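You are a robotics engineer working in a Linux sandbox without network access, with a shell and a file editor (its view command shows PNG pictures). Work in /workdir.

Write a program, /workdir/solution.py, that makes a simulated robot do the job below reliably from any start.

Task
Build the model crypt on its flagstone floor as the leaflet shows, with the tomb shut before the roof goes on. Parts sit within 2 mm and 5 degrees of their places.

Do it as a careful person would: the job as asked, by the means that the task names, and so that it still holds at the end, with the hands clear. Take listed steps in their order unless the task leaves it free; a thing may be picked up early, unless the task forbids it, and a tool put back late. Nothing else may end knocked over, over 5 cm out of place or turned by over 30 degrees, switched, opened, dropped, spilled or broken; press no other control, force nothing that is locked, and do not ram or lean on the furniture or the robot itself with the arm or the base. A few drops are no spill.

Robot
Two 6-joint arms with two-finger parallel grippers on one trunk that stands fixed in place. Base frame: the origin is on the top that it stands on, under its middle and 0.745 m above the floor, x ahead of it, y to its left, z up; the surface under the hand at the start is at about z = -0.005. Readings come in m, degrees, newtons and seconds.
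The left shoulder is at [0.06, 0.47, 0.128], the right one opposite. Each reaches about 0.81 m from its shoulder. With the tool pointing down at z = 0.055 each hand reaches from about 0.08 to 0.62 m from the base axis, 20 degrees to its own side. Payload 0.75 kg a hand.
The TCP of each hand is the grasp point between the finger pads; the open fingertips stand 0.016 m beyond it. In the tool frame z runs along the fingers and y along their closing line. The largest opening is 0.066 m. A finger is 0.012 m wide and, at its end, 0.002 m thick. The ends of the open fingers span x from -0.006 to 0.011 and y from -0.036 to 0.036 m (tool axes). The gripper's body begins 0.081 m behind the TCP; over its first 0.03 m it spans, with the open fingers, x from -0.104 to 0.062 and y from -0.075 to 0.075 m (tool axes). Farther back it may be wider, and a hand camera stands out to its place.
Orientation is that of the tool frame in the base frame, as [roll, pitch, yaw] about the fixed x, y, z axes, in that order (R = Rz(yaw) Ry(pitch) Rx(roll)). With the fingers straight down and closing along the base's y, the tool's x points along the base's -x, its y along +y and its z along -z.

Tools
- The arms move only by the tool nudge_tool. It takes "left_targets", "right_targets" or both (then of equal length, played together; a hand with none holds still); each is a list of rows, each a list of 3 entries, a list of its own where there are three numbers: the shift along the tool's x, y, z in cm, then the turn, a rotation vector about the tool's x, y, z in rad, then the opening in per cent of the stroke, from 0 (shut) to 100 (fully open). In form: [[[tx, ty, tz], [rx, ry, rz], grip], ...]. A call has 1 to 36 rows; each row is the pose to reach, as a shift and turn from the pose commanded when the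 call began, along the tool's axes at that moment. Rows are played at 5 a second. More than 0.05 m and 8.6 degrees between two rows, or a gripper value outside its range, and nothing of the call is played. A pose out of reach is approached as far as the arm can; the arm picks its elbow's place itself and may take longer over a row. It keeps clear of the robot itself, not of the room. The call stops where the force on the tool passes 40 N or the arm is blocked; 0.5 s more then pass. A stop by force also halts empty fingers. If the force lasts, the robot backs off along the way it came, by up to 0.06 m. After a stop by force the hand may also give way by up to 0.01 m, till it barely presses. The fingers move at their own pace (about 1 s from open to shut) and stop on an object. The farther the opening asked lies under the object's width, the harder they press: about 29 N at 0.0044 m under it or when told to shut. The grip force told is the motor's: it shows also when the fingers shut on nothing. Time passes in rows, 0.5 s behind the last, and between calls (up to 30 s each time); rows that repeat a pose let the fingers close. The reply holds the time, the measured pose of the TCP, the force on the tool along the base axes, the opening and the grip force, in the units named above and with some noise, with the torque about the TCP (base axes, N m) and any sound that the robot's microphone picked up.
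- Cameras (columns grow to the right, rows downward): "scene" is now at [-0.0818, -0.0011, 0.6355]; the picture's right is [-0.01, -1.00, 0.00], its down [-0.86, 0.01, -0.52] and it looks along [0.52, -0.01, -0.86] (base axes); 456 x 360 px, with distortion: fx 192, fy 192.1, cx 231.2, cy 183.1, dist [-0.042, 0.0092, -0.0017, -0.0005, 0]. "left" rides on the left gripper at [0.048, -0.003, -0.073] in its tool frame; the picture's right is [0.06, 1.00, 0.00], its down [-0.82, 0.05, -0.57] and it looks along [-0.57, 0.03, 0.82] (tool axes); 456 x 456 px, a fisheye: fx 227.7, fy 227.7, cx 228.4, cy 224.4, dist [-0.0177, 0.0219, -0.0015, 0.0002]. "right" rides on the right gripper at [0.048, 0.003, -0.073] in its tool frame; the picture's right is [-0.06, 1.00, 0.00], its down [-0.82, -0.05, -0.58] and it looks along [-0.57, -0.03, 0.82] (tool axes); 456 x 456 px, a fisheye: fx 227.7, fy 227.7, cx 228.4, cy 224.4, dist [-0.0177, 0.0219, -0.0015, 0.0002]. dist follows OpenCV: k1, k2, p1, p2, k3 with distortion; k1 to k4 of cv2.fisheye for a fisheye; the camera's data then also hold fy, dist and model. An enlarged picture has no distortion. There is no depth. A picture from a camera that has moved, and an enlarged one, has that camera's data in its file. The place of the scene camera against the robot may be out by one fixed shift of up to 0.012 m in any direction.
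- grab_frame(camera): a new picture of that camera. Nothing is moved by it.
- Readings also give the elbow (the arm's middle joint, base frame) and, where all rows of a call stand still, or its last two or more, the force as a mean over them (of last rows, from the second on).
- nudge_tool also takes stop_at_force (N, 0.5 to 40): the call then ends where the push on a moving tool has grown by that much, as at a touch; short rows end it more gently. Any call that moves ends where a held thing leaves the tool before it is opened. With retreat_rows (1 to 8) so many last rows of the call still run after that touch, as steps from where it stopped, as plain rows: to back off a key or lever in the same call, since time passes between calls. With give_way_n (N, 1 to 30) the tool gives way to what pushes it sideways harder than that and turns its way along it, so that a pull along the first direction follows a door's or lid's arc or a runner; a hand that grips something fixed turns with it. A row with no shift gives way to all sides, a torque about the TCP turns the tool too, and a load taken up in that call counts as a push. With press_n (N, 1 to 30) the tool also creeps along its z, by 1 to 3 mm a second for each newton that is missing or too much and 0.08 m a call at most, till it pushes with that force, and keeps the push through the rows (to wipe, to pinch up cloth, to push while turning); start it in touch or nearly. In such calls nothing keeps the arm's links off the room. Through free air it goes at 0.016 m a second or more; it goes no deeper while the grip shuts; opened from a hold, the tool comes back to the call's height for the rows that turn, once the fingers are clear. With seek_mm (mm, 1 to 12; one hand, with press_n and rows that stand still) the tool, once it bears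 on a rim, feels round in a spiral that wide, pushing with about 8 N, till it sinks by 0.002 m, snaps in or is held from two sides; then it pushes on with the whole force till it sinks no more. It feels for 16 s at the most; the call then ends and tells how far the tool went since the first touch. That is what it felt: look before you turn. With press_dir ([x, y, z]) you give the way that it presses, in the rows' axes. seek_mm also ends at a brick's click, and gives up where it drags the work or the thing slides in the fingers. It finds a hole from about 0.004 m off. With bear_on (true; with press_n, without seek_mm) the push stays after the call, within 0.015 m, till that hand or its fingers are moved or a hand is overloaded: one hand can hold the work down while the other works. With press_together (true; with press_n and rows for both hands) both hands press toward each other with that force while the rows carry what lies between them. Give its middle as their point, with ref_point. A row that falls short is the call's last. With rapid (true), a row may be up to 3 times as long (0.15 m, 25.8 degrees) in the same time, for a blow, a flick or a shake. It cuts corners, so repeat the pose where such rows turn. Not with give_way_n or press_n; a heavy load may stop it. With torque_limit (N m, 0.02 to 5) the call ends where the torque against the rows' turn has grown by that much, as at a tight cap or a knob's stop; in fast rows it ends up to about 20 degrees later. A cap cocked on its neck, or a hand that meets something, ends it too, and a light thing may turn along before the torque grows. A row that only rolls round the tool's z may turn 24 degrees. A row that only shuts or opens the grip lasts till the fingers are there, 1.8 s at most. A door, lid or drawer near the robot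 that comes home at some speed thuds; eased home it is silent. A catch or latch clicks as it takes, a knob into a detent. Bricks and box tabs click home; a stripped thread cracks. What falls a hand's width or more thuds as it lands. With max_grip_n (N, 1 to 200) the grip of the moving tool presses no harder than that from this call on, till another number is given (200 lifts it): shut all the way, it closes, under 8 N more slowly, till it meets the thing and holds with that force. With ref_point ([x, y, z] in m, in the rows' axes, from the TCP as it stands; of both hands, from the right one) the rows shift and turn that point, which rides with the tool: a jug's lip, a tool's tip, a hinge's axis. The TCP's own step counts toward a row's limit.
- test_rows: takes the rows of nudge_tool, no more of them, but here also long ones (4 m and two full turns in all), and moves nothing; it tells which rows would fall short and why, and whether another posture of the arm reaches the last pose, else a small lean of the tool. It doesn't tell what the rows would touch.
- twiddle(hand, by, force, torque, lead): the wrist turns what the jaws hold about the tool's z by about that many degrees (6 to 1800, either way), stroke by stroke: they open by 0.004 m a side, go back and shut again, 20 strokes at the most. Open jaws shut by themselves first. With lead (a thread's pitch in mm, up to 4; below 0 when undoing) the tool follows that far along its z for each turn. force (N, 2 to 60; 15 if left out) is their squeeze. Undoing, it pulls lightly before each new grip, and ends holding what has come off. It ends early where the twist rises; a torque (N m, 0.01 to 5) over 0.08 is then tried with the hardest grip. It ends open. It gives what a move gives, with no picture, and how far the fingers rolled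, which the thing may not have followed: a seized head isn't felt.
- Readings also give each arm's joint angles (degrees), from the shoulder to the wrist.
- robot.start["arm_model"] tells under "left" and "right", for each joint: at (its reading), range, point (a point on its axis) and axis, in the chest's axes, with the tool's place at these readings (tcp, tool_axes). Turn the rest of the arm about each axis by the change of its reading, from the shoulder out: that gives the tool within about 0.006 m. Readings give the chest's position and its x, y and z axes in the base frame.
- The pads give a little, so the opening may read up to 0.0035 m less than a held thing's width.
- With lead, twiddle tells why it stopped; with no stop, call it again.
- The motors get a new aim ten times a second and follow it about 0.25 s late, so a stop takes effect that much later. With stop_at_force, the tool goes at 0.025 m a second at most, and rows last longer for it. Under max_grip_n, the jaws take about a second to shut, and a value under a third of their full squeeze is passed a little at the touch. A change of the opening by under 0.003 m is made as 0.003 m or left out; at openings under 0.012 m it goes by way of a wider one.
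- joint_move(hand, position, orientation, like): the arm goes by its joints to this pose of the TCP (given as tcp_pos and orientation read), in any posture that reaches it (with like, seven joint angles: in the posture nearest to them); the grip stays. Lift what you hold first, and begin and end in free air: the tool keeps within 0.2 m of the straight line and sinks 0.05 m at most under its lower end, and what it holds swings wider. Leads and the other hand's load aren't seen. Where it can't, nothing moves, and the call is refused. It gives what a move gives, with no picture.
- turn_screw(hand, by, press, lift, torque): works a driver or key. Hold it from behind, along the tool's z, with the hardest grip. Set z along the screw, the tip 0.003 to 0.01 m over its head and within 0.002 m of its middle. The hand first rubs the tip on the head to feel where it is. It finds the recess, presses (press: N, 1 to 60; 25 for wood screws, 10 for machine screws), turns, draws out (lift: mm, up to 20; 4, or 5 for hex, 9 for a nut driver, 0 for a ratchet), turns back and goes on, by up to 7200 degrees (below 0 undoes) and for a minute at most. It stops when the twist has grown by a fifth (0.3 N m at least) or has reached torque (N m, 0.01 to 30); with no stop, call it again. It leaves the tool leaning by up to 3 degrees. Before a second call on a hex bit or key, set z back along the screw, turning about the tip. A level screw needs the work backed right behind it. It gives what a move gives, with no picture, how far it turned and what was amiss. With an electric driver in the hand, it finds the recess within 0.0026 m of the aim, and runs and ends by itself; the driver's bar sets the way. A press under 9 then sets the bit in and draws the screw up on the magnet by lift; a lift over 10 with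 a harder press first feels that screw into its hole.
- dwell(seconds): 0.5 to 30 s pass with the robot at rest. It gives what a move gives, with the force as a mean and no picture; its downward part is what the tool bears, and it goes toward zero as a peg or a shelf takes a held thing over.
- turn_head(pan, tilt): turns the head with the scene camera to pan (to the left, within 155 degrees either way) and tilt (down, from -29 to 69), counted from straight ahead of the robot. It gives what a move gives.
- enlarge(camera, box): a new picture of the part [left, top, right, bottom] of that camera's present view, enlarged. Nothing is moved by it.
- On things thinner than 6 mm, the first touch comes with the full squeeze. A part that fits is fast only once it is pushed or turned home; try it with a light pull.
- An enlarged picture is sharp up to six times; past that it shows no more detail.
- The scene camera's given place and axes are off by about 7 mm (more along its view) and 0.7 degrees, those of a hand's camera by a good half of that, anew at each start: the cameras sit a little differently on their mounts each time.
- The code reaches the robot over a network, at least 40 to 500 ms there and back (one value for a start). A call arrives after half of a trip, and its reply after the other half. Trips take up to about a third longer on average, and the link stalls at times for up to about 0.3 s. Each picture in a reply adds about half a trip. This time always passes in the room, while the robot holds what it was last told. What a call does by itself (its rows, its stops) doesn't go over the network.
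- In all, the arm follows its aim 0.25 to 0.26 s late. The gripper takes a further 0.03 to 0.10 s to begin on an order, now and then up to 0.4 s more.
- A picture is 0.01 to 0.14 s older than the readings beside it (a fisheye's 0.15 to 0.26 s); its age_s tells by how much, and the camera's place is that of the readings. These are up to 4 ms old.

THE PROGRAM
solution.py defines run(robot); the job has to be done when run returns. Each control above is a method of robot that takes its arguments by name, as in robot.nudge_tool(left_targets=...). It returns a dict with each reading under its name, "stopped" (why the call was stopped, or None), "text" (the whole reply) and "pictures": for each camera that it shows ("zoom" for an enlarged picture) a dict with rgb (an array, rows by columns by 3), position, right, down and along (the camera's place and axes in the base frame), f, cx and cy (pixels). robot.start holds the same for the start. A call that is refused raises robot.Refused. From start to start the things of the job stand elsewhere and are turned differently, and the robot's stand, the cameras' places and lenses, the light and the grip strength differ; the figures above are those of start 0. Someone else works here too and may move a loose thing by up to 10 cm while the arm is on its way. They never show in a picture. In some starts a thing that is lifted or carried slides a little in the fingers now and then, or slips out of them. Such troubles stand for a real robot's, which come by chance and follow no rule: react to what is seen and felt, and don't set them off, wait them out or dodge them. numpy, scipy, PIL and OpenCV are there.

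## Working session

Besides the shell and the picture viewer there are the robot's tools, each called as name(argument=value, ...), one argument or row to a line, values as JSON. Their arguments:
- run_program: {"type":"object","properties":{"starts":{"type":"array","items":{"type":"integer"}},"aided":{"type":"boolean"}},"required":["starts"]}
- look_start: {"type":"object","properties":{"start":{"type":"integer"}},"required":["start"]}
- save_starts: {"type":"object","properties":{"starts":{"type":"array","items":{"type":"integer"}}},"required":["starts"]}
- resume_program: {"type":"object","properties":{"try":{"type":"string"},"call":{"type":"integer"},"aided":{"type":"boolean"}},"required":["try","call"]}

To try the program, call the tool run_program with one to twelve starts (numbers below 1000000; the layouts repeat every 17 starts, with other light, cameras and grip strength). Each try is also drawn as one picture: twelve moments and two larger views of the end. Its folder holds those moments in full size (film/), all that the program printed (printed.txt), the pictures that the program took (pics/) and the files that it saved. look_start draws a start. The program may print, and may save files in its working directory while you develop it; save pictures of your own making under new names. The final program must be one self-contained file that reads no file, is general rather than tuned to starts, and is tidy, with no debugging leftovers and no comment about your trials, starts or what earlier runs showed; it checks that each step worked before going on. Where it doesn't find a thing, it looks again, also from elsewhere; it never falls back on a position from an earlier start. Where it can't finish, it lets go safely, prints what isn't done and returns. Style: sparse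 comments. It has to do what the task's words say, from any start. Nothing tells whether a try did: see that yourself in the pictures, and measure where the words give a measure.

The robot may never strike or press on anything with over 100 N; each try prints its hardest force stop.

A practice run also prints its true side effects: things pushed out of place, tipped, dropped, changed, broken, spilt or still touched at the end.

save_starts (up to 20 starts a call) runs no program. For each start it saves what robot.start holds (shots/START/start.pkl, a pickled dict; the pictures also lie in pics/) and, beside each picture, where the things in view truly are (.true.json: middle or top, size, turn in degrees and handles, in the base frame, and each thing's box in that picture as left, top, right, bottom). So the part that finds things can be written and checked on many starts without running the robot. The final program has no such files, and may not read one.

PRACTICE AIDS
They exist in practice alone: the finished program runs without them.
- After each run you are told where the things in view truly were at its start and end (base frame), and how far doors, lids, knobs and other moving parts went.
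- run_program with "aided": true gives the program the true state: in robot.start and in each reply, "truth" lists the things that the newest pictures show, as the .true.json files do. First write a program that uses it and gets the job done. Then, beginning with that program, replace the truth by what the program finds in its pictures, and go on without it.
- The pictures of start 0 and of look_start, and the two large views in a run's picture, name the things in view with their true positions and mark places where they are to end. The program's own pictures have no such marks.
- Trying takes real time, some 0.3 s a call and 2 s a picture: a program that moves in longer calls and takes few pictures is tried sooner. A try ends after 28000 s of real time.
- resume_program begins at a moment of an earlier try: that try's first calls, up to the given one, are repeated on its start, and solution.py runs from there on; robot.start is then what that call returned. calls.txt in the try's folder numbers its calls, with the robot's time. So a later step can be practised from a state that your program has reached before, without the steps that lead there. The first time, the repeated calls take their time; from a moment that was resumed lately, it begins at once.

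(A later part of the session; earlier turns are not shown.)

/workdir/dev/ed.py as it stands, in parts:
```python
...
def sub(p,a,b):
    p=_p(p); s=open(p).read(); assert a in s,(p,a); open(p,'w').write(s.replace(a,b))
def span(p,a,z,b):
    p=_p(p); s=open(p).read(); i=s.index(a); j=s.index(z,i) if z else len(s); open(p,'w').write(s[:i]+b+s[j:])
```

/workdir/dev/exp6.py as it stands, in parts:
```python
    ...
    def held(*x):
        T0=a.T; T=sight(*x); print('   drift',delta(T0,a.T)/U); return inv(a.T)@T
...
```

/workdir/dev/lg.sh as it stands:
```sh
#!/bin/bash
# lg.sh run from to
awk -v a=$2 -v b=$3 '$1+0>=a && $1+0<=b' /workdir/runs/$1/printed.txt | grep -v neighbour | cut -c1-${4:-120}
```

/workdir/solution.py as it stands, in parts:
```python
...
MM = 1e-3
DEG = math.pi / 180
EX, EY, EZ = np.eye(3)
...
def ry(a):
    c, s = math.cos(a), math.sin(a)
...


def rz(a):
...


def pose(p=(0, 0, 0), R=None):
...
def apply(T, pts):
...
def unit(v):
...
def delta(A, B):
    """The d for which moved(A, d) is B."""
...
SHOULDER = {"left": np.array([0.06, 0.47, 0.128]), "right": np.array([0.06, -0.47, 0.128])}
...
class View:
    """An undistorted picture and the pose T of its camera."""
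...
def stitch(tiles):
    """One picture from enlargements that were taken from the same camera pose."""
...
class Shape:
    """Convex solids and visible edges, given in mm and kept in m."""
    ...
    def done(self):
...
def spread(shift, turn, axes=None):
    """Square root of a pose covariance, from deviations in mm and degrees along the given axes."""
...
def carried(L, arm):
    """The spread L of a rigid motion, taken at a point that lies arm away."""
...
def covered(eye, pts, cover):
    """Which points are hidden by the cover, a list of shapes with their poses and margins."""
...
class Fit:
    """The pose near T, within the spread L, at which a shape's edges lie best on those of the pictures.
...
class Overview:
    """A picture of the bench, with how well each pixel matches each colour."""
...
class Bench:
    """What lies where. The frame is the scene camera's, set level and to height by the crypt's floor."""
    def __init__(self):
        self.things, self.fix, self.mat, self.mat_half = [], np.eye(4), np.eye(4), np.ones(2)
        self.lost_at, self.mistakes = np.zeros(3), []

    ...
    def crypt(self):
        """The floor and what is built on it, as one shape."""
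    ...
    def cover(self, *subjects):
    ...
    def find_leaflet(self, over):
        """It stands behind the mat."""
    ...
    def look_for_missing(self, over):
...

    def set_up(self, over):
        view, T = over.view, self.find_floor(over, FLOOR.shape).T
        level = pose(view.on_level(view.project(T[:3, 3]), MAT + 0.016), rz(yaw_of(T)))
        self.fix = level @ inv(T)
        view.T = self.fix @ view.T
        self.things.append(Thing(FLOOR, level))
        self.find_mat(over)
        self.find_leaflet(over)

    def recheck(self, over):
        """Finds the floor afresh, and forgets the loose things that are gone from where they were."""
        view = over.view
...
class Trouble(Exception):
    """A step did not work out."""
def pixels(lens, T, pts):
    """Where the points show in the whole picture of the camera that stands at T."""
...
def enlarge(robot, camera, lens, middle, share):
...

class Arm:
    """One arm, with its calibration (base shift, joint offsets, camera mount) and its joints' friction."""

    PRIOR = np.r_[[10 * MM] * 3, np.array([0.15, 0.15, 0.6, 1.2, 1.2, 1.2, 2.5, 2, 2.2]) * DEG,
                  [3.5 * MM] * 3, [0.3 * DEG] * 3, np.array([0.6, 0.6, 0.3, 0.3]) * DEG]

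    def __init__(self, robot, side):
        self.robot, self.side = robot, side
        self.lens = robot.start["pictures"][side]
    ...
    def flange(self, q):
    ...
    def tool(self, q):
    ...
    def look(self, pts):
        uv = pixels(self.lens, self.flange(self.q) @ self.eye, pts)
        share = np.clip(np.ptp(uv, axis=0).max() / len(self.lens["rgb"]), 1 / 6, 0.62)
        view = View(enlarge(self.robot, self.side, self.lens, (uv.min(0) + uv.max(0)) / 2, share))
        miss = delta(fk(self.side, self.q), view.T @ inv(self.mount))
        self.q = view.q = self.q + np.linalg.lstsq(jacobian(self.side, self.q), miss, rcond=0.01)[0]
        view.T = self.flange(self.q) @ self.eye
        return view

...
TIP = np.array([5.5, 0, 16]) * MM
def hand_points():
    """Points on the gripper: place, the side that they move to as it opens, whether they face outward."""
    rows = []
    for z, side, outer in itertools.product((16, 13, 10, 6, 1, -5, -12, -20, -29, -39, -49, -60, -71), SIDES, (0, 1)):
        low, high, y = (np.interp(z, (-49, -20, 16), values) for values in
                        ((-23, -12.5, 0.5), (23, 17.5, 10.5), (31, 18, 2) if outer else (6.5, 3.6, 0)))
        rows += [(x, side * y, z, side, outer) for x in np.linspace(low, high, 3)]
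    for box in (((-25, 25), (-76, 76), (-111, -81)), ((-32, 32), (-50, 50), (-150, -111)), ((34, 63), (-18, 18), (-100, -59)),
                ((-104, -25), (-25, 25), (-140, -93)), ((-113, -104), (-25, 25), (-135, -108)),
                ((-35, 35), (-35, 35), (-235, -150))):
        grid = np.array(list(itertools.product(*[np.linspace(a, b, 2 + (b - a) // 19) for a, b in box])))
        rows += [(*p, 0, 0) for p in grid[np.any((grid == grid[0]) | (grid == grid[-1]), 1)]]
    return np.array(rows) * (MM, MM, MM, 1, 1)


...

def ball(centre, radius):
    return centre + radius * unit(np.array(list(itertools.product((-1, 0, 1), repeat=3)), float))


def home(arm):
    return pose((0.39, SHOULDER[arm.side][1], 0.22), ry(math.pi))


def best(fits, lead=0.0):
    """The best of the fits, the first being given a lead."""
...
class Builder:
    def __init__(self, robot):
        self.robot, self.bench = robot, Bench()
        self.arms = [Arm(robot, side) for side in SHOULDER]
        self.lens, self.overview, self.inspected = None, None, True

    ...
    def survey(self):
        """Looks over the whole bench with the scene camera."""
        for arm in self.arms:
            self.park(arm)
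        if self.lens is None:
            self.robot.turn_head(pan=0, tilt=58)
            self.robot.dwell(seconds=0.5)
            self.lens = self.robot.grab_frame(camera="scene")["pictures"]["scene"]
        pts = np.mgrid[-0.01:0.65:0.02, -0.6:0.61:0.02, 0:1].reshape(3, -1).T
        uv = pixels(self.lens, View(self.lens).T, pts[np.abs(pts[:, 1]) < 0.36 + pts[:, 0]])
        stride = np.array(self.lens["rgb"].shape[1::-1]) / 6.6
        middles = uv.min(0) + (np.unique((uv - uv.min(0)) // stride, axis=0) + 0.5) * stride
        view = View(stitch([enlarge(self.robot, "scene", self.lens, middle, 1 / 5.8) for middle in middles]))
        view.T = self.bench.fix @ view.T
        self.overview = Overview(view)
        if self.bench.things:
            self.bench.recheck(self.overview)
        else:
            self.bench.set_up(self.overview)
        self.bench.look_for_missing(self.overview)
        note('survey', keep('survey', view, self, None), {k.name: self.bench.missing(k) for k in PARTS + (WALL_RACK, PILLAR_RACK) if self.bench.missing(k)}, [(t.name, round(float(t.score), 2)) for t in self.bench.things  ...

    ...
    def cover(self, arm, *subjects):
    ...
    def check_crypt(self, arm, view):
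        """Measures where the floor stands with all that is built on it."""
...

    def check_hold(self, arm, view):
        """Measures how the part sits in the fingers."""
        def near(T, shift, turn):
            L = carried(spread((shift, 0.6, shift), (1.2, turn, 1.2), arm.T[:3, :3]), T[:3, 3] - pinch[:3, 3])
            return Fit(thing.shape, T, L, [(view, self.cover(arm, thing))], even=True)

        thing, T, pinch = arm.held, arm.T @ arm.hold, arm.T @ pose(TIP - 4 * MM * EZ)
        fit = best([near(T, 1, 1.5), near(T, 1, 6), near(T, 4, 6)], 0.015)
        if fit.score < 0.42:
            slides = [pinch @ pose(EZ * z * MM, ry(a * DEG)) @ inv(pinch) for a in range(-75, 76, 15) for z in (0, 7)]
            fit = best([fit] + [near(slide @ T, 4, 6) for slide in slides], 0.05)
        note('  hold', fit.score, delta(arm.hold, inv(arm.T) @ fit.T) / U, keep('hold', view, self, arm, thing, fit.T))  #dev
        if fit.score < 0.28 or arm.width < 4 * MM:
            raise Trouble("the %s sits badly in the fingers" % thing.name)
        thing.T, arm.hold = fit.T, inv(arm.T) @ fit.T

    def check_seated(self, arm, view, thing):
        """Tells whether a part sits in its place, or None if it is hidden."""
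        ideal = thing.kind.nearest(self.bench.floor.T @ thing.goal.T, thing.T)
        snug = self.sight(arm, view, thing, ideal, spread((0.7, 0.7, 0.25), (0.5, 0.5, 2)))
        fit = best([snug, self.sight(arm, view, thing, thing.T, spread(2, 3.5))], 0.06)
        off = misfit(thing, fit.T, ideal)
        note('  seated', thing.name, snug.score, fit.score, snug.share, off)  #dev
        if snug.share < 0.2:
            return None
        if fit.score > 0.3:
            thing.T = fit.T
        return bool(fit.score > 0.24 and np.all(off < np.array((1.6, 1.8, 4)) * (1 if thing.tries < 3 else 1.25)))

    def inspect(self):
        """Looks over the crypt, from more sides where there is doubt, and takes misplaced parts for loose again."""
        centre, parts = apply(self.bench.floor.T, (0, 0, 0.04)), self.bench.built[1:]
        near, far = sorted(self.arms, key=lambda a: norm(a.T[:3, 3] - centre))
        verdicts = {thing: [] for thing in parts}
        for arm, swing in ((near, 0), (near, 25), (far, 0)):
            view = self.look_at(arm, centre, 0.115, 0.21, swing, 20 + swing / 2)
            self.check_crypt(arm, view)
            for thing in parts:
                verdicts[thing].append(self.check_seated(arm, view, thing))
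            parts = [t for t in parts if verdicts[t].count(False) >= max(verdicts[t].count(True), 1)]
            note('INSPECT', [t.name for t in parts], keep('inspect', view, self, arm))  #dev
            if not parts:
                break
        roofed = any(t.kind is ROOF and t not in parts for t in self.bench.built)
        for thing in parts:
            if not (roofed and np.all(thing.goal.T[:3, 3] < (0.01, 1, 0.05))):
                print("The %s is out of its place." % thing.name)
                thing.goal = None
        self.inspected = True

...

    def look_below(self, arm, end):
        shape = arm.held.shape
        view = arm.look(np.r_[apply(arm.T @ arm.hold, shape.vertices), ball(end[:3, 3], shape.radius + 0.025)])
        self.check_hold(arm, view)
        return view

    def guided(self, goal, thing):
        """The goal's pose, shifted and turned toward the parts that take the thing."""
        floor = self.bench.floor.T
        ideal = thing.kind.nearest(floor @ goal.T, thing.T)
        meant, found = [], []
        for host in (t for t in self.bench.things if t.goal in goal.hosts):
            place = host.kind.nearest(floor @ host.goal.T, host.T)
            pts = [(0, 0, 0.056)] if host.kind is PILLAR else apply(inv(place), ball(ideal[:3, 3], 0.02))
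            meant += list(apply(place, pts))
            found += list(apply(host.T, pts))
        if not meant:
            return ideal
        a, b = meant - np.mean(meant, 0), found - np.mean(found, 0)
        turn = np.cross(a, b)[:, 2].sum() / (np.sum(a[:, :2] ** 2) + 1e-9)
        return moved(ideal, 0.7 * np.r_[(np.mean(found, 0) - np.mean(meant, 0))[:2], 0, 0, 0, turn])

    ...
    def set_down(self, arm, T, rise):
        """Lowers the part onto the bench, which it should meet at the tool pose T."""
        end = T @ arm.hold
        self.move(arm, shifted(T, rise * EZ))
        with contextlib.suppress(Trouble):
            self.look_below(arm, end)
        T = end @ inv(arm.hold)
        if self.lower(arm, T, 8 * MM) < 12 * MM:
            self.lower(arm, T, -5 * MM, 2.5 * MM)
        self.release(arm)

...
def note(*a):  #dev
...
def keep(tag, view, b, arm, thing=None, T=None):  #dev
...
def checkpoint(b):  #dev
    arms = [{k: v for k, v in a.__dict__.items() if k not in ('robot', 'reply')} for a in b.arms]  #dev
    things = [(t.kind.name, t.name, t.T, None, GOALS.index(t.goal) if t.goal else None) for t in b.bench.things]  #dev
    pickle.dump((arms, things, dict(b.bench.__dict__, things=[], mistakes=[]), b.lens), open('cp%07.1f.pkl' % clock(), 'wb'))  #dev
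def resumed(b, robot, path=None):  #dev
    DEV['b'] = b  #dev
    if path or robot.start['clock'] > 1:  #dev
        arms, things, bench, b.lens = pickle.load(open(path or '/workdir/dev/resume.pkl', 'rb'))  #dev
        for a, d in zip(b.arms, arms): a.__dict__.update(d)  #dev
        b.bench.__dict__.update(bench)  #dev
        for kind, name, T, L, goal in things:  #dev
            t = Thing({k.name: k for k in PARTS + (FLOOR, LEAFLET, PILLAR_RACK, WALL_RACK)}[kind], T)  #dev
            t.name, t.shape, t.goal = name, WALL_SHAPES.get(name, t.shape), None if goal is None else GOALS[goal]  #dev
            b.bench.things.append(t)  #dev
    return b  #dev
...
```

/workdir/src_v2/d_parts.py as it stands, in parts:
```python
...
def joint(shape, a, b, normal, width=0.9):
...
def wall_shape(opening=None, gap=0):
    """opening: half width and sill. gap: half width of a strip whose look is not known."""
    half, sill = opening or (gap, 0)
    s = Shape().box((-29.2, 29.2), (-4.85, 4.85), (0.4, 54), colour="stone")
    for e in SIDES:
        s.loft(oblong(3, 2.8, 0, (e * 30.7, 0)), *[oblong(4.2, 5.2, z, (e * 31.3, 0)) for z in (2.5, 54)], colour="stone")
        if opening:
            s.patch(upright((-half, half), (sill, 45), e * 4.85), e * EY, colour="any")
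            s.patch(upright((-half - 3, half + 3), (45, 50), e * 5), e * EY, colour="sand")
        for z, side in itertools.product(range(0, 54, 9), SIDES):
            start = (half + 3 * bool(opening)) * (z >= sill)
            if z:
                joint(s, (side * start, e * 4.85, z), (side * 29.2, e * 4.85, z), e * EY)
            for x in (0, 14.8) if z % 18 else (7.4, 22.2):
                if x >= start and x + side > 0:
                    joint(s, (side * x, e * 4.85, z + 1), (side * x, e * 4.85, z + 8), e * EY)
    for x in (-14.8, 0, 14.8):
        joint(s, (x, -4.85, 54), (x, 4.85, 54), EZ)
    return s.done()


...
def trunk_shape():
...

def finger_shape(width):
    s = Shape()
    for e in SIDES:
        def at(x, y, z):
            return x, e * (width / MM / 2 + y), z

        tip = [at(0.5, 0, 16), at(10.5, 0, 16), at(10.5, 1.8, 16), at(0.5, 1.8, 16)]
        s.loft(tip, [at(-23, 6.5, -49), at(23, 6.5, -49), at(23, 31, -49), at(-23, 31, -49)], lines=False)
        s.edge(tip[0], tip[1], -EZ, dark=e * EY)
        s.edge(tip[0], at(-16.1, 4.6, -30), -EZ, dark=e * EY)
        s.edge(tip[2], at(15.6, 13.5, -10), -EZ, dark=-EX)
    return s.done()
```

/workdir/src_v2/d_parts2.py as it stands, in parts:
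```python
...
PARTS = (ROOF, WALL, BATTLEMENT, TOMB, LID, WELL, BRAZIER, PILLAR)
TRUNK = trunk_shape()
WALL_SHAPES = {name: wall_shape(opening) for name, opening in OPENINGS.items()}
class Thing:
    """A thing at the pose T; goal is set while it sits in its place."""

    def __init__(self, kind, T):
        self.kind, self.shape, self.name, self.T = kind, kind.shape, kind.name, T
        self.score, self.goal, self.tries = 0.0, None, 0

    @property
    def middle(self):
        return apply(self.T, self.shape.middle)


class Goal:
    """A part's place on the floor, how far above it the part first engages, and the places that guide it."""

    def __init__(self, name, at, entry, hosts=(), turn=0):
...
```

View /workdir/pics/a.png

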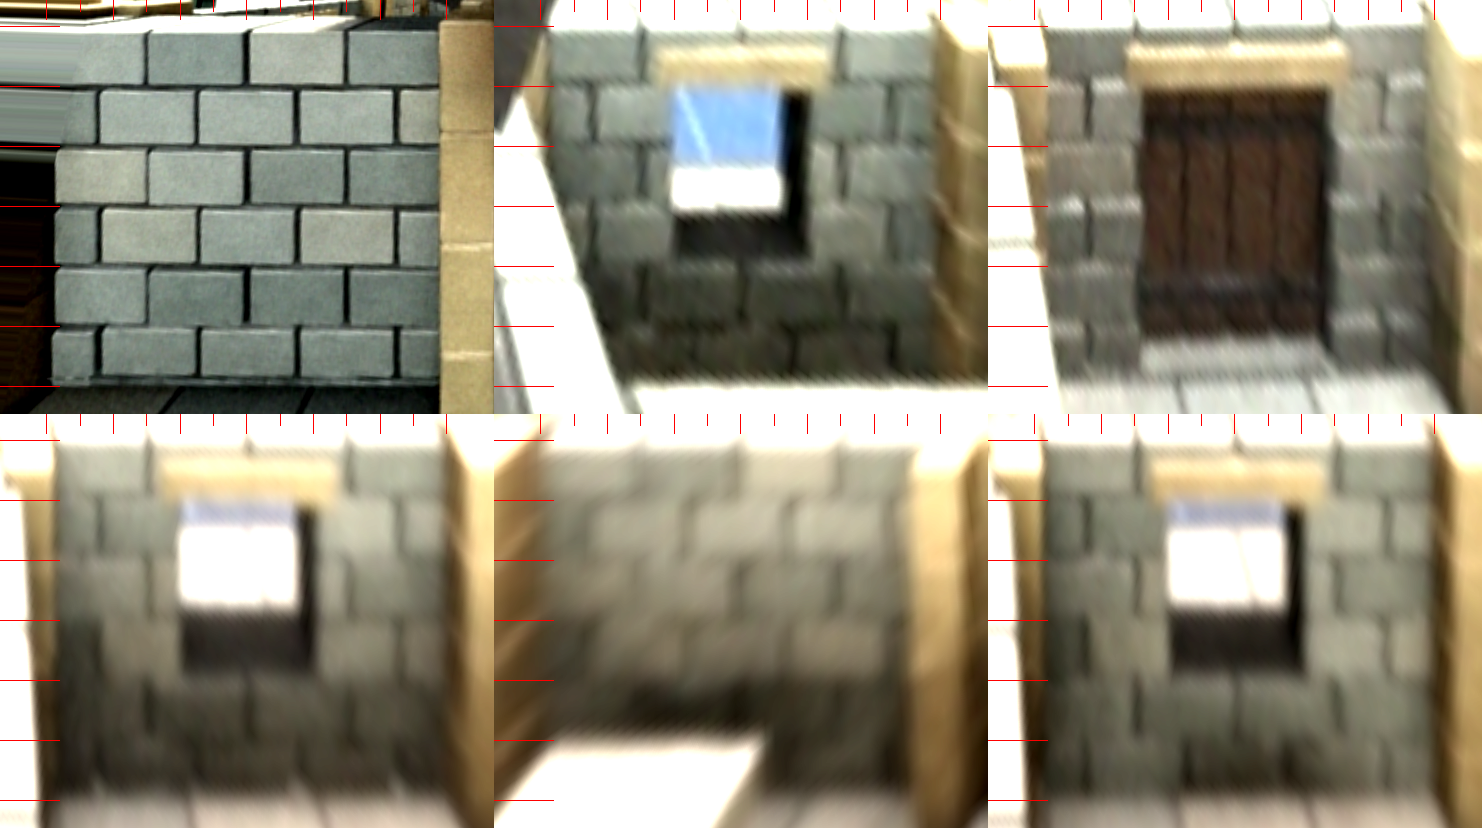

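```bash
cd /workdir/dev; python3 - <<'E'
from ed import *
P='/workdir/src/d_parts.py'
sub(P,"for x in (0, 14.8) if z % 18 else (7.4, 22.2):","for x in (0, 15) if z % 18 else (7.5, 22.5):")
sub(P,"""    for x in (-14.8, 0, 14.8):
        joint(s, (x, -4.85, 54), (x, 4.85, 54), EZ)""","""    for x in (-15, 0, 15):
        joint(s, (x, -4.85, 54), (x, 4.85, 54), EZ, 1.4)""")
sub(P,"def finger_shape(width):",'''HAND_BOXES = (((-25, 25), (-76, 76), (-111, -81)), ((-32, 32), (-50, 50), (-150, -111)),
              ((34, 63), (-18, 18), (-100, -59)), ((-104, -25), (-25, 25), (-140, -93)),
              ((-113, -104), (-25, 25), (-135, -108)), ((-35, 35), (-35, 35), (-235, -150)))


def hand_shape():
    s = Shape().box((-23, 23), (-40, 40), (-81, -49))
    for box in HAND_BOXES:
        s.box(*box)
    return s.done()


def finger_shape(width):''')
sub('/workdir/src/d_parts2.py',"TRUNK = trunk_shape()","TRUNK, HAND_BODY = trunk_shape(), hand_shape()")
span('h_',"    for box in (((-25, 25)","        grid = np.array(list(itertools.product(*[np","    for box in HAND_BOXES:\n")
sub('g_',"class Arm:",'''class Head:
    """The scene camera; fix corrects its given pose."""

    def __init__(self, robot):
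        robot.turn_head(pan=0, tilt=58)
        robot.dwell(seconds=0.5)
        self.robot, self.fix = robot, np.eye(4)
        self.lens = robot.grab_frame(camera="scene")["pictures"]["scene"]
        self.given = View(self.lens).T

    @property
    def camera(self):
        return self.fix @ self.given

    def look(self, pts):
        """A picture of the points, from as many enlargements as that takes."""
        uv = pixels(self.lens, self.camera, pts)
        stride = np.array(self.lens["rgb"].shape[1::-1]) / 6.6
        corner = uv.min(0) - -np.ptp(uv, axis=0) % stride / 2
        middles = corner + (np.unique((uv - corner) // stride, axis=0) + 0.5) * stride
        view = View(stitch([enlarge(self.robot, "scene", self.lens, middle, 1 / 5.8) for middle in middles]))
        view.T = self.fix @ view.T
        return view


class Arm:''')
sub('g_','''    @property
    def T(self):
        return self.tool(self.q)
''','''    @property
    def camera(self):
        return self.flange(self.q) @ self.eye

    @property
    def T(self):
        return self.tool(self.q)
''')
sub('g_',"pixels(self.lens, self.flange(self.q) @ self.eye, pts)","pixels(self.lens, self.camera, pts)")
sub('g_',"view.T = self.flange(self.q) @ self.eye\n","view.T = self.camera\n")
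sub('f_',"self.things, self.fix, self.mat, self.mat_half = [], np.eye(4), np.eye(4), np.ones(2)","self.things, self.mat, self.mat_half = [], np.eye(4), np.ones(2)")
sub('f_','''    def set_up(self, over):
        view, T''','''    def set_up(self, over):
        """Finds the floor, mat and leaflet, and returns the correction of the camera's pose."""
        view, T''')
sub('f_','''        self.fix = level @ inv(T)
        view.T = self.fix @ view.T
''','''        view.T = level @ inv(T) @ view.T
''')
sub('f_','''        self.find_leaflet(over)

''','''        self.find_leaflet(over)
        return level @ inv(T)

''')
span('i_',"        if self.lens is None:","        self.bench.look_for_missing(self.overview)",'''        pts = np.mgrid[-0.01:0.65:0.02, -0.6:0.61:0.02, 0:1].reshape(3, -1).T
        self.overview = Overview(self.head.look(pts[np.abs(pts[:, 1]) < 0.36 + pts[:, 0]]))
        if self.bench.things:
            self.bench.recheck(self.overview)
        else:
            self.head.fix = self.bench.set_up(self.overview)
''')
sub('i_',"keep('survey', view, self, None)","keep('survey', self.overview.view, self, None)")
sub('i_',"self.robot, self.bench = robot, Bench()","self.robot, self.bench, self.head = robot, Bench(), Head(robot)")
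sub('i_',"self.lens, self.overview, self.inspected = None, None, True","self.overview, self.inspected = None, True")
sub('i_','''def home(arm):
    return pose((0.39, SHOULDER[arm.side][1], 0.22), ry(math.pi))''','''def home(arm):
    """Aside, with the camera looking inward."""
    y = SHOULDER[arm.side][1]
    return pose((0.39, y, 0.22), rz(math.copysign(90, -y) * DEG) @ ry(math.pi))''')
span('i_',"    def check_hold(self, arm, view):","    def check_seated",'''    def side_sights(self, arm):
        """A hand sees a held slab edge on. This adds the camera that best sees its face, set true by the crypt."""
        def worth(viewer):
            eye = viewer.camera[:3, 3]
            shown = ~covered(eye, apply(thing.T, thing.shape.vertices), hand + self.cover(arm, thing))
            return shown.mean() * (0.2 + abs(unit(eye - thing.middle) @ arm.T[:3, 1]))

        thing, floor, hand = arm.held, self.bench.floor.T, [(HAND_BODY, arm.T, 4 * MM)]
        viewer = max([self.head] + [other for other in self.arms if not other.held], key=worth)
        view = viewer.look(ball((thing.middle + floor[:3, 3]) / 2, 0.085 if viewer is self.head else 0.11))
        if viewer is not self.head:
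            hand.append((finger_shape(viewer.width), viewer.T, 2 * MM))
        sights = [(view, hand + self.cover(arm, *self.bench.built))]
        fit = Fit(self.bench.crypt(), floor, spread(3.5, 0.5), sights)
        note('  side', getattr(viewer, 'side', 'head'), worth(viewer), fit.score, delta(floor, fit.T) / U)  #dev
        view.T = floor @ inv(fit.T) @ view.T
        return [(view, hand + self.cover(arm, thing))] if fit.score > 0.25 else []

    def check_hold(self, arm, view, more=()):
        """Measures how the part sits in the fingers."""
        def near(T, shift, turn):
            L = carried(spread((shift, 0.6, shift), (1.2, turn, 1.2), arm.T[:3, :3]), T[:3, 3] - pinch[:3, 3])
            return Fit(thing.shape, T, L, [(view, self.cover(arm, thing)), *more], even=True)

        thing, T, pinch = arm.held, arm.T @ arm.hold, arm.T @ pose(TIP - 4 * MM * EZ)
        fits = [near(T, 1, 1.5), near(T, 1, 6), near(T, 4, 6)]
        if fits[0].share < 0.2:
            return
        fit = best(fits, 0.08 if arm.width < SLAB and not more else 0.015)
        if fit.score < 0.42:
            slides = [pinch @ pose(EZ * z * MM, ry(a * DEG)) @ inv(pinch) for a in range(-75, 76, 15) for z in (0, 7)]
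            fits += [near(slide @ T, 4, 6) for slide in slides]
            fit = best([fit] + [other for other in fits if other.n > 0.6 * fit.n], 0.06)
        note('  hold', fit.score, np.array([100 * f.score for f in fits[:3]]), fit.share, delta(arm.hold, inv(arm.T) @ fit.T) / U, *[keep('hold', v, self, arm, thing, fit.T) for v in [view] + [m[0] for m in more]])  #dev
        if fit.score < 0.26 or arm.width < 4 * MM:
            raise Trouble("the %s sits badly in the fingers" % thing.name)
        thing.T, arm.hold = fit.T, inv(arm.T) @ fit.T

''')
sub('i_',"def ball(centre","SLAB = 14 * MM\n\n\ndef ball(centre")
span('i_',"    def look_below(self","    def guided",'''    def look_below(self, arm, end):
        shape = arm.held.shape
        return arm.look(np.r_[apply(arm.T @ arm.hold, shape.vertices), ball(end[:3, 3], shape.radius + 0.025)])

''')
sub('i_','''        self.check_crypt(arm, view)
        for host in''','''        self.check_crypt(arm, view)
        self.check_hold(arm, view, self.side_sights(arm) if arm.width < SLAB else [])
        for host in''')
sub('i_',"            self.look_below(arm, end)\n","            self.check_hold(arm, self.look_below(arm, end))\n")
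sub('z_',"b.lens), open('cp","b.head.fix), open('cp")
sub('z_',"arms, things, bench, b.lens =","arms, things, bench, b.head.fix =")
E
cd ..; cat src/*.py > solution.py; python3 -c "import solution"
```

```text
(no output)
```

run_program(
  starts=[104,105],
)

```text
start 104: the program ran to its end; ended at 1214 s after 656 calls; force stops 0; side effects: none; picture: runs/019_start104/film.png
truly, at the start (base frame, m): crypt floor middle [0.414, -0.023, 0.01], turned -8.0 degrees; crypt pillar middle [0.139, 0.236, 0.003], turned -72.0 degrees; crypt pillar middle [0.199, 0.13, 0.037], turned 177.0 degrees; crypt pillar middle [0.301, 0.094, 0.037], turned -28.0 degrees; crypt pillar middle [0.213, 0.045, 0.037], turned -125.0 degrees; crypt pillar middle [0.322, 0.113, 0.012], turned -109.0 degrees; crypt pillar middle [0.239, 0.147, 0.037], turned -15.0 degrees; plain wall middle [0.464, 0.241, 0.035], turned -85.0 degrees; window wall middle [0.374, -0.199, 0.035], turned -85.0 degrees; window wall middle [0.414, 0.236, 0.035], turned -85.0 degrees; plain wall middle [0.324, -0.204, 0.035], turned -85.0 degrees; barred wall middle [0.364, 0.231, 0.035], turned -85.0 degrees; door wall middle [0.274, -0.209, 0.035], turned -85.0 degrees; stone tomb middle [0.312, 0.362, 0.012], turned -85.0 degrees; tomb lid middle [0.412, 0.373, 0.011], turned -37.0 degrees; stone well middle [0.093, 0.272, 0.004], turned 106.0 degrees
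truly, at the end (base frame, m): crypt floor middle [0.414, -0.023, 0.01], turned -8.0 degrees; crypt pillar middle [0.499, 0.01, 0.045], turned 82.0 degrees; crypt pillar middle [0.42, 0.022, 0.045], turned 173.0 degrees; crypt pillar middle [0.489, -0.069, 0.045], turned -8.0 degrees; crypt pillar middle [0.409, -0.058, 0.045], turned -98.0 degrees; crypt pillar middle [0.33, -0.047, 0.045], turned -9.0 degrees; crypt pillar middle [0.341, 0.033, 0.045], turned -98.0 degrees; window wall middle [0.335, -0.007, 0.045], turned -98.0 degrees; window wall middle [0.459, 0.016, 0.045], turned -8.0 degrees; plain wall middle [0.494, -0.03, 0.045], turned -98.0 degrees; barred wall middle [0.37, -0.053, 0.045], turned 172.0 degrees; door wall middle [0.449, -0.063, 0.045], turned 173.0 degrees; stone tomb middle [0.375, -0.013, 0.024], turned 172.0 degrees; tomb lid middle [0.375, -0.013, 0.037], turned 172.0 degrees; stone well middle [0.455, -0.024, 0.025], turned -23.0 degrees; crypt roof middle [0.375, -0.013, 0.092], turned -8.0 degrees
8   seated lid 0.00 0.00 0.00 [0.0 0.0 0.0]
1208   seated battlement 0.62 0.62 0.52 [1.0 0.1 1.1]
1208   seated battlement 0.61 0.61 1.00 [1.0 0.0 0.3]
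1208   seated brazier 0.68 0.68 0.43 [0.5 0.1 0.1]
1208   seated pillar 0.29 0.29 0.45 [0.2 0.0 1.0]
1208   seated barred wall 0.36 0.36 0.48 [1.0 0.0 0.7]
1208   seated pillar 0.48 0.48 0.48 [0.3 0.0 1.2]
1208   seated pillar 0.00 0.00 0.00 [0.0 0.0 0.0]
1208   seated pillar 0.41 0.41 0.58 [0.2 0.0 0.1]
1208 INSPECT [] k167
The crypt is built.

start 105: the program ran to its end; ended at 915 s after 579 calls; force stops 0; side effects: none; picture: runs/019_start105/film.png
truly, at the start (base frame, m): crypt floor middle [0.438, -0.018, 0.014], turned -85.0 degrees; crypt pillar middle [0.283, -0.038, 0.041], turned -118.0 degrees; crypt pillar middle [0.277, -0.13, 0.041], turned -135.0 degrees; crypt pillar middle [0.32, -0.129, 0.041], turned 108.0 degrees; crypt pillar middle [0.151, -0.066, 0.007], turned -66.0 degrees; crypt pillar middle [0.236, 0.116, 0.041], turned 105.0 degrees; crypt pillar middle [0.316, 0.017, 0.041], turned -157.0 degrees; plain wall middle [0.463, 0.203, 0.039], turned -86.0 degrees; window wall middle [0.365, -0.235, 0.039], turned -86.0 degrees; window wall middle [0.414, 0.199, 0.039], turned -86.0 degrees; plain wall middle [0.315, -0.239, 0.039], turned -86.0 degrees; barred wall middle [0.364, 0.196, 0.039], turned -86.0 degrees; door wall middle [0.265, -0.242, 0.039], turned -86.0 degrees; stone tomb middle [0.303, 0.374, 0.016], turned -94.0 degrees; tomb lid middle [0.334, 0.311, 0.015], turned 157.0 degrees; stone well middle [0.14, 0.356, 0.008], turned 67.0 degrees
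truly, at the end (base frame, m): crypt floor middle [0.438, -0.018, 0.014], turned -85.0 degrees; crypt pillar middle [0.483, -0.015, 0.049], turned -175.0 degrees; crypt pillar middle [0.491, -0.094, 0.049], turned -175.0 degrees; crypt pillar middle [0.411, -0.101, 0.049], turned 96.0 degrees; crypt pillar middle [0.403, -0.022, 0.049], turned -175.0 degrees; crypt pillar middle [0.396, 0.058, 0.049], turned 95.0 degrees; crypt pillar middle [0.476, 0.065, 0.049], turned -173.0 degrees; plain wall middle [0.479, 0.025, 0.049], turned -85.0 degrees; window wall middle [0.487, -0.054, 0.049], turned 96.0 degrees; window wall middle [0.435, 0.061, 0.049], turned 5.0 degrees; plain wall middle [0.451, -0.097, 0.049], turned -174.0 degrees; barred wall middle [0.4, 0.017, 0.049], turned -85.0 degrees; door wall middle [0.407, -0.062, 0.049], turned -84.0 degrees; stone tomb middle [0.44, 0.021, 0.028], turned -85.0 degrees; tomb lid middle [0.441, 0.021, 0.041], turned 95.0 degrees; stone well middle [0.447, -0.058, 0.029], turned -145.0 degrees
.1 0.0 0.3]
909   seated lid 0.00 0.00 0.00 [0.0 0.0 0.0]
909   seated battlement 0.54 0.54 0.85 [0.3 0.0 1.5]
909   seated pillar 0.41 0.41 0.38 [0.4 0.0 1.1]
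909   seated pillar 0.55 0.55 0.38 [0.6 0.1 0.2]
909   seated pillar 0.00 0.00 0.00 [0.0 0.0 0.0]
909   seated pillar 0.40 0.40 0.70 [0.1 0.0 0.8]
909   seated battlement 0.63 0.63 0.46 [0.3 0.0 0.4]
909   seated pillar 0.27 0.27 0.39 [0.5 0.1 0.4]
909   seated brazier 0.63 0.63 1.00 [0.1 0.0 0.0]
909 INSPECT [] k143
The crypt is built.
```

```bash
cd /workdir; cat > dev/sm.sh <<'E'
#!/bin/bash
# sm.sh runprefix : summary of anything unusual
for d in /workdir/runs/$1*; do echo "== $(basename $d)"; grep 'LEG.*None\|INSERTED.* [2-9]$\|INSERTED.* 1[0-9]$\|Looking\|INSPECT \[.[a-z]\|survey\|hunt\|tight\|gone\|out of\|slipped\|Error\|Not done\|is built' $d/printed.txt | cut -c1-150; done
E
chmod +x dev/sm.sh; dev/sm.sh 019; grep -A1 '  side' runs/019_start105/printed.txt | grep -v '^--' | cut -c1-130 | head -60
```

```text
== 019_start104
15 survey k1 {} [('pillar', 0.43), ('pillar', 0.45)]
Looking again: the pillar is not where it was
434 gone pillar 0.33 1.00
434 survey k39 {} []
Looking again: the pillar may be out of its place
529 survey k48 {} []
Looking again: the pillar may be out of its place
876 survey k112 {} []
982 INSPECT ['lid'] k127
986 INSPECT ['lid'] k128
1159 INSERTED brazier 4
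The crypt is built.
== 019_start105
13 survey k1 {} []
316 INSERTED pillar 2
359 LEG left pillar to None 3.31 [9.6 10.0]
Looking again: the pillar may be out of its place
513 survey k65 {} []
709 INSERTED door wall 2
The crypt is built.
450   side head 0.76 0.59 [-0.4 -0.4 1.1 0.2 0.1 0.1]
450   hold 0.55 [54.9 54.9 54.9] 0.99 [0.2 -0.0 -2.9 -0.2 0.2 -0.1] k51 k52
457   side head 0.41 0.61 [-0.8 -0.3 1.3 0.3 0.3 -0.0]
457   hold 0.56 [55.6 55.6 55.6] 0.94 [0.1 -0.1 0.3 0.2 -0.1 0.1] k53 k54
459   side head 0.35 0.61 [-1.0 -0.3 1.3 0.2 -0.0 0.1]
459   hold 0.55 [54.8 54.7 54.7] 0.91 [-0.4 0.2 -0.3 -0.2 0.1 0.2] k55 k56
466   side head 0.51 0.62 [-0.9 -0.4 1.3 0.4 -0.1 0.1]
466   hold 0.50 [49.7 49.5 49.7] 0.74 [-0.2 -0.3 0.1 0.3 -0.4 0.1] k57 k58
472   side head 0.34 0.64 [-1.3 -0.1 1.8 0.4 -0.1 0.1]
472   hold 0.47 [47.2 47.0 47.2] 0.61 [0.3 0.3 0.2 -0.2 0.7 0.1] k59 k60
502   side head 0.76 0.56 [-1.1 -0.1 1.6 0.1 -0.2 -0.1]
502   hold 0.54 [54.2 54.3 54.2] 0.97 [-0.2 1.1 -0.8 -1.0 -0.2 -0.4] k63 k64
560   side head 0.76 0.58 [0.0 0.2 -0.1 0.2 -0.3 -0.1]
560   hold 0.53 [53.3 53.3 53.2] 1.00 [0.3 0.8 -0.7 -0.7 0.0 -0.4] k69 k70
564   side head 0.44 0.59 [0.2 -0.1 0.4 0.2 0.4 0.1]
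564   hold 0.53 [53.1 53.2 53.2] 1.00 [-0.2 -0.6 0.1 0.5 -0.1 0.3] k71 k72
570   side head 0.39 0.60 [0.0 -0.1 1.0 0.3 -0.1 -0.1]
570   hold 0.52 [51.7 51.7 51.6] 1.00 [-0.0 0.3 -0.2 -0.2 -0.2 -0.1] k73 k74
576   side head 0.28 0.60 [0.2 0.2 0.4 0.3 -0.6 -0.1]
576   hold 0.47 [46.7 46.7 46.9] 0.98 [0.2 0.1 0.1 0.0 0.2 -0.0] k75 k76
606   side right 1.14 0.51 [0.3 0.1 1.9 0.2 0.2 -0.1]
606   hold 0.54 [54.3 54.3 54.3] 1.00 [1.0 0.4 -1.2 -0.5 0.4 0.1] k79 k80
610   side right 0.64 0.50 [0.1 -0.0 2.2 0.1 0.2 -0.1]
610   hold 0.54 [53.5 53.5 53.6] 0.94 [0.0 0.7 -0.1 -0.8 0.2 0.1] k81 k82
616   side right 0.63 0.51 [0.0 0.5 1.9 -0.0 0.1 -0.1]
616   hold 0.49 [49.4 49.5 49.6] 0.76 [-0.3 0.2 0.0 0.0 -0.2 0.1] k83 k84
620   side right 0.31 0.51 [-0.1 0.9 2.1 0.1 0.1 -0.0]
620   hold 0.48 [48.4 48.4 48.4] 0.51 [0.2 1.0 0.1 -1.0 0.1 0.0] k85 k86
647   side left 1.16 0.52 [-0.5 -2.6 0.3 0.1 0.0 0.0]
647   hold 0.57 [56.6 56.6 56.7] 0.99 [0.0 0.3 -1.6 -0.4 -0.2 0.3] k89 k90
650   side left 0.72 0.52 [-0.3 -1.9 0.6 -0.1 0.2 -0.1]
650   hold 0.55 [55.3 55.2 55.3] 0.94 [0.2 0.7 0.1 -0.6 0.1 -0.0] k91 k92
657   side left 0.85 0.54 [-0.3 -1.9 0.5 -0.2 0.1 -0.1]
657   hold 0.55 [54.7 54.7 54.7] 0.87 [-0.4 0.0 0.3 -0.1 -0.2 0.1] k93 k94
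663   side left 0.71 0.54 [-0.4 -2.0 0.2 0.0 0.1 -0.1]
663   hold 0.52 [51.8 51.9 51.8] 0.74 [0.5 -0.8 -0.5 1.0 0.1 -0.2] k95 k96
685   side head 0.79 0.56 [-0.3 -0.3 0.7 0.0 -0.1 -0.1]
685   hold 0.51 [51.4 51.5 51.5] 0.99 [1.0 -1.7 -1.1 1.9 0.8 0.4] k99 k100
689   side head 0.86 0.57 [-0.2 -0.1 0.4 -0.0 -0.3 -0.1]
689   hold 0.53 [52.8 52.5 52.5] 0.99 [-0.1 0.4 -0.2 -0.6 -0.2 0.2] k101 k102
691   side head 0.86 0.56 [-0.3 -0.2 0.8 0.1 -0.1 -0.1]
691   hold 0.53 [53.1 53.1 53.1] 0.99 [0.1 0.0 0.1 -0.0 0.2 -0.0] k103 k104
696   side head 0.63 0.55 [-0.4 -0.3 0.4 -0.0 -0.1 -0.1]
696   hold 0.51 [50.9 50.9 51.0] 0.98 [0.1 -0.4 0.1 0.4 0.1 -0.2] k105 k106
701   side head 0.43 0.55 [-0.2 -0.1 0.5 -0.1 -0.2 -0.0]
701   hold 0.46 [45.9 45.9 45.9] 0.86 [-0.3 -0.2 0.0 0.3 -0.3 0.0] k107 k108
707   side head 0.29 0.55 [-0.7 -0.3 1.2 -0.1 -0.2 -0.0]
707   hold 0.47 [47.2 47.3 47.1] 0.67 [0.3 0.9 0.1 -1.0 0.4 -0.1] k109 k110
732   side head 0.75 0.52 [-0.8 0.1 1.0 -0.0 -0.1 0.0]
732   hold 0.52 [51.9 52.0 52.1] 1.00 [-0.1 -0.2 -1.8 0.2 0.1 0.1] k113 k114
736   side head 0.44 0.51 [-1.0 0.1 1.2 0.1 -0.1 -0.0]
736   hold 0.51 [50.8 50.8 50.8] 0.93 [0.7 0.1 0.1 0.0 0.7 -0.2] k115 k116
744   side head 0.48 0.52 [-0.9 0.3 0.8 0.1 -0.1 -0.0]
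744   hold 0.47 [46.7 46.8 46.6] 0.67 [-0.4 0.3 -0.1 -0.4 -0.4 0.1] k117 k118
750   side head 0.32 0.51 [-0.8 0.5 0.4 0.2 -0.2 0.1]
750   hold 0.47 [46.6 46.3 46.5] 0.52 [0.3 0.6 0.5 -0.5 0.5 0.2] k119 k120
```

```bash
cd /workdir; for s in 104 105; do grep -B4 'may be out' runs/019_start$s/printed.txt | cut -c1-140; done; grep 'seated lid' runs/019_start104/printed.txt; dev/lg.sh 019_start104 1120 1160 140; dev/lg.sh 019_start105 665 692 140; grep 'seated' runs/01[89]*/printed.txt | awk -F'[][]' '{split($2,a," "); if (a[1]>1.3||a[2]>1.3||a[3]>3) print}' | cut -c6-120
```

```text
519   crypt 0.70 700 [-0.8 0.5 -0.2 0.3 0.3 0.4]
519   side right 1.15 0.59 [1.1 1.0 -1.0 -0.0 -0.1 -0.0]
519   hold 0.62 [61.5 61.5 61.4] 1.00 [0.1 0.0 -0.6 -0.3 0.2 0.2] k46 k47
519   seated pillar 0.50 0.58 0.37 [0.9 2.1 1.0]
Looking again: the pillar may be out of its place
--
865   crypt 0.58 700 [-0.5 -0.0 0.5 0.2 0.0 0.0]
865   side right 1.13 0.52 [1.3 0.8 -0.8 -0.1 -0.0 0.0]
865   hold 0.57 [56.6 57.0 56.7] 0.97 [0.1 -0.8 -0.9 0.7 0.0 0.2] k110 k111
865   seated pillar 0.56 0.64 0.41 [0.5 2.0 1.3]
Looking again: the pillar may be out of its place
502   side head 0.76 0.56 [-1.1 -0.1 1.6 0.1 -0.2 -0.1]
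502   hold 0.54 [54.2 54.3 54.2] 0.97 [-0.2 1.1 -0.8 -1.0 -0.2 -0.4] k63 k64
502   seated pillar 0.00 0.00 0.00 [0.0 0.0 0.0]
502   seated pillar 0.47 0.55 0.24 [0.3 2.6 0.4]
Looking again: the pillar may be out of its place
231   seated lid 0.51 0.51 1.00 [0.7 0.4 0.2]
450   seated lid 0.63 0.63 1.00 [0.7 0.0 0.3]
565   seated lid 0.51 0.51 0.99 [0.7 0.1 0.2]
916   seated lid 0.54 0.62 0.84 [0.2 1.2 0.8]
982   seated lid 0.55 0.66 0.84 [0.3 2.0 1.3]
986   seated lid 0.54 0.54 0.97 [0.8 0.2 0.5]
997   seated lid 0.69 0.69 0.79 [0.7 0.0 0.3]
1208   seated lid 0.00 0.00 0.00 [0.0 0.0 0.0]
1121   lower -5.00 [0.5 0.1 1.5 0.4 -0.4 -0.2]
1121   crypt 0.46 700 [-0.0 0.0 -0.1 0.0 -0.0 -0.0]
1121   hold 0.59 [59.2 59.5 59.5] 0.77 [0.0 0.0 -0.0 0.2 0.0 0.1] k150
1121   seat 1.82 1.72 [0.7 0.5 1.7 0.4 -0.4 -0.2]
1124   crypt 0.46 700 [0.0 -0.2 0.0 0.2 -0.1 0.1]
1124   hold 0.67 [67.3 67.3 67.4] 0.78 [-0.1 0.0 0.0 -0.0 -0.1 0.2] k151
1124   seated pillar 0.46 0.46 0.68 [0.6 0.2 0.2]
1129   hover 3 [0.1 0.1 0.2] [-0.1 0.2 0.9 0.1 -0.0 0.1]
1130   crypt 0.48 700 [0.0 -0.2 0.4 -0.1 0.2 -0.0]
1130   hold 0.69 [69.5 69.5 69.5] 0.78 [0.1 -0.0 0.0 0.2 0.2 0.1] k152
1130   seat 7.77 7.65 [1.6 1.6 7.7 0.4 -0.5 -0.0]
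1132   crypt 0.49 700 [0.1 0.4 -0.5 0.3 -0.2 -0.0]
1132   hold 0.65 [64.9 64.9 65.0] 0.78 [-0.0 0.0 0.0 0.1 -0.0 0.2] k153
1132   seated pillar 0.46 0.46 0.75 [0.6 0.1 0.2]
1137   hover 2 [0.5 0.0 1.4] [-0.2 -0.6 0.7 0.0 -0.0 -0.0]
1138   crypt 0.49 700 [0.0 -0.3 0.5 0.3 -0.0 -0.0]
1138   hold 0.61 [61.1 61.1 61.0] 0.79 [0.1 -0.0 -0.2 0.1 0.2 0.1] k154
1138   seat 1.52 1.39 [-0.5 -1.4 1.4 -0.7 0.2 -0.1]
1140   lower -5.00 [0.9 1.5 2.0 0.6 -0.6 -0.3]
1140   crypt 0.48 700 [-0.1 0.2 0.2 -0.8 0.4 -0.1]
1140   hold 0.57 [57.4 57.5 57.4] 0.79 [0.1 -0.0 -0.0 0.1 0.3 0.2] k155
1140   seat 1.95 1.68 [0.8 0.5 1.7 1.1 -0.8 -0.3]
1143   lower -5.00 [1.2 0.5 1.5 0.2 -0.7 0.1]
1143   crypt 0.43 700 [0.2 -0.2 0.3 0.2 0.0 -0.1]
1143   hold 0.57 [56.5 56.5 56.6] 0.80 [0.0 0.1 -0.0 0.0 0.2 0.3] k156
1143   seat 1.92 1.81 [1.6 1.1 1.8 -0.0 -0.6 -0.1]
1145   lower -5.00 [-0.4 0.7 1.3 0.2 -0.3 -0.1]
1145   crypt 0.47 700 [-0.1 -0.1 -0.4 -0.0 -0.1 0.2]
1145   hold 0.60 [60.3 60.4 60.4] 0.80 [-0.0 -0.0 0.1 0.1 -0.0 0.2] k157
1145   seat 1.56 1.47 [0.2 0.1 1.5 0.3 -0.3 -0.5]
1148   crypt 0.47 700 [-0.0 0.6 -0.4 0.3 -0.3 0.0]
1148   hold 0.65 [64.8 64.7 64.8] 0.79 [-0.1 -0.0 -0.0 0.0 -0.1 0.2] k158
1148   seated pillar 0.44 0.44 0.71 [0.7 0.1 0.3]
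1151   hover 1 [-0.3 -0.2 1.7] [-0.1 -0.5 -0.1 -0.0 -0.0 -0.1]
1152   crypt 0.50 700 [-0.1 -0.2 -0.0 0.1 -0.1 -0.1]
1152   hold 0.59 [59.1 59.2 59.2] 0.81 [0.1 -0.0 -0.0 0.1 0.1 -0.0] k159
1152   seat 1.37 1.32 [-0.5 -0.7 1.3 -0.1 0.2 0.1]
1154   lower -5.00 [1.1 1.0 1.7 0.5 -0.4 -0.1]
1154   crypt 0.47 700 [0.3 -0.1 0.4 -0.6 0.3 -0.1]
1154   hold 0.59 [58.7 58.6 58.6] 0.80 [0.1 0.0 0.0 -0.0 0.4 0.2] k160
1154   seat 1.70 1.53 [0.8 0.5 1.5 0.8 -0.5 -0.2]
1157   lower -5.00 [-1.0 -0.7 0.8 0.2 -0.2 -0.3]
1157   crypt 0.48 700 [-0.2 0.0 -0.1 0.4 -0.2 0.1]
1157   hold 0.57 [57.1 57.0 57.0] 0.82 [0.0 -0.0 -0.0 0.1 0.1 -0.1] k161
1157   seat 1.28 1.21 [-0.2 -0.1 1.2 -0.4 -0.0 -0.3]
1159   lower -3.50 [0.6 0.8 1.7 0.4 -0.3 -0.4]
1159 INSERTED brazier 4
665   lower -3.50 [-0.6 0.2 0.3 0.2 -0.4 0.2]
665 INSERTED plain wall 1
670   crypt 0.58 700 [0.0 -0.0 0.1 -0.2 -0.0 -0.0]
670   seated plain wall 0.73 0.73 0.51 [0.3 0.2 0.8]
670 LEG right door wall to [40.0 -40.0 0.0] 0.23 [4.6 0.3]
675 identify door wall 0.58 0.61 0.96 [-3.8 2.0 -2.1 2.5 4.1 1.4] k98
679   down 0 0.58 [0.5 0.3 0.2 0.5 0.1 -0.2] [0.0 0.2 1.5 0.2 -0.2 0.1]
680   grip 9.00 [0.4 -0.4 1.3 -0.2 -0.4 0.4]
685   crypt 0.59 700 [0.0 -0.3 -0.3 0.1 0.1 0.0]
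685   side head 0.79 0.56 [-0.3 -0.3 0.7 0.0 -0.1 -0.1]
685   hold 0.51 [51.4 51.5 51.5] 0.99 [1.0 -1.7 -1.1 1.9 0.8 0.4] k99 k100
685   seated pillar 0.86 0.86 0.03 [0.2 0.0 0.3]
685   seated pillar 0.58 0.58 0.97 [0.1 0.0 0.7]
688   hover 1 [-0.5 -0.5 0.6] [0.2 0.1 -0.3 0.1 0.0 0.0]
689   crypt 0.59 700 [0.0 -0.1 -0.1 0.0 0.1 -0.0]
689   side head 0.86 0.57 [-0.2 -0.1 0.4 -0.0 -0.3 -0.1]
689   hold 0.53 [52.8 52.5 52.5] 0.99 [-0.1 0.4 -0.2 -0.6 -0.2 0.2] k101 k102
689   seat 57.12 56.66 [-1.4 -0.7 56.7 0.8 -0.1 -0.2]
691   crypt 0.59 700 [-0.0 0.0 0.0 -0.0 -0.0 0.0]
691   side head 0.86 0.56 [-0.3 -0.2 0.8 0.1 -0.1 -0.1]
691   hold 0.53 [53.1 53.1 53.1] 0.99 [0.1 0.0 0.1 -0.0 0.2 -0.0] k103 k104
691   seated pillar 0.41 0.41 0.04 [0.1 0.0 0.1]
691   seated pillar 0.52 0.52 0.97 [0.1 0.0 0.8]
018_start102/printed.txt:506   seated pillar 0.28 0.50 0.05 [0.6 0.3 3.1]
018_start102/printed.txt:629   seated pillar 0.33 0.69 0.15 [0.8 0.3 3.6]
019_start104/printed.txt:519   seated pillar 0.50 0.58 0.37 [0.9 2.1 1.0]
019_start104/printed.txt:586   seated pillar 0.49 0.60 0.44 [1.2 2.6 1.6]
019_start104/printed.txt:865   seated pillar 0.56 0.64 0.41 [0.5 2.0 1.3]
019_start104/printed.txt:982   seated lid 0.55 0.66 0.84 [0.3 2.0 1.3]
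019_start105/printed.txt:502   seated pillar 0.47 0.55 0.24 [0.3 2.6 0.4]
019_start105/printed.txt:560   seated pillar 0.50 0.58 0.18 [0.5 1.8 0.9]
019_start105/printed.txt:759   seated pillar 0.52 0.52 0.63 [0.2 0.0 3.1]
```

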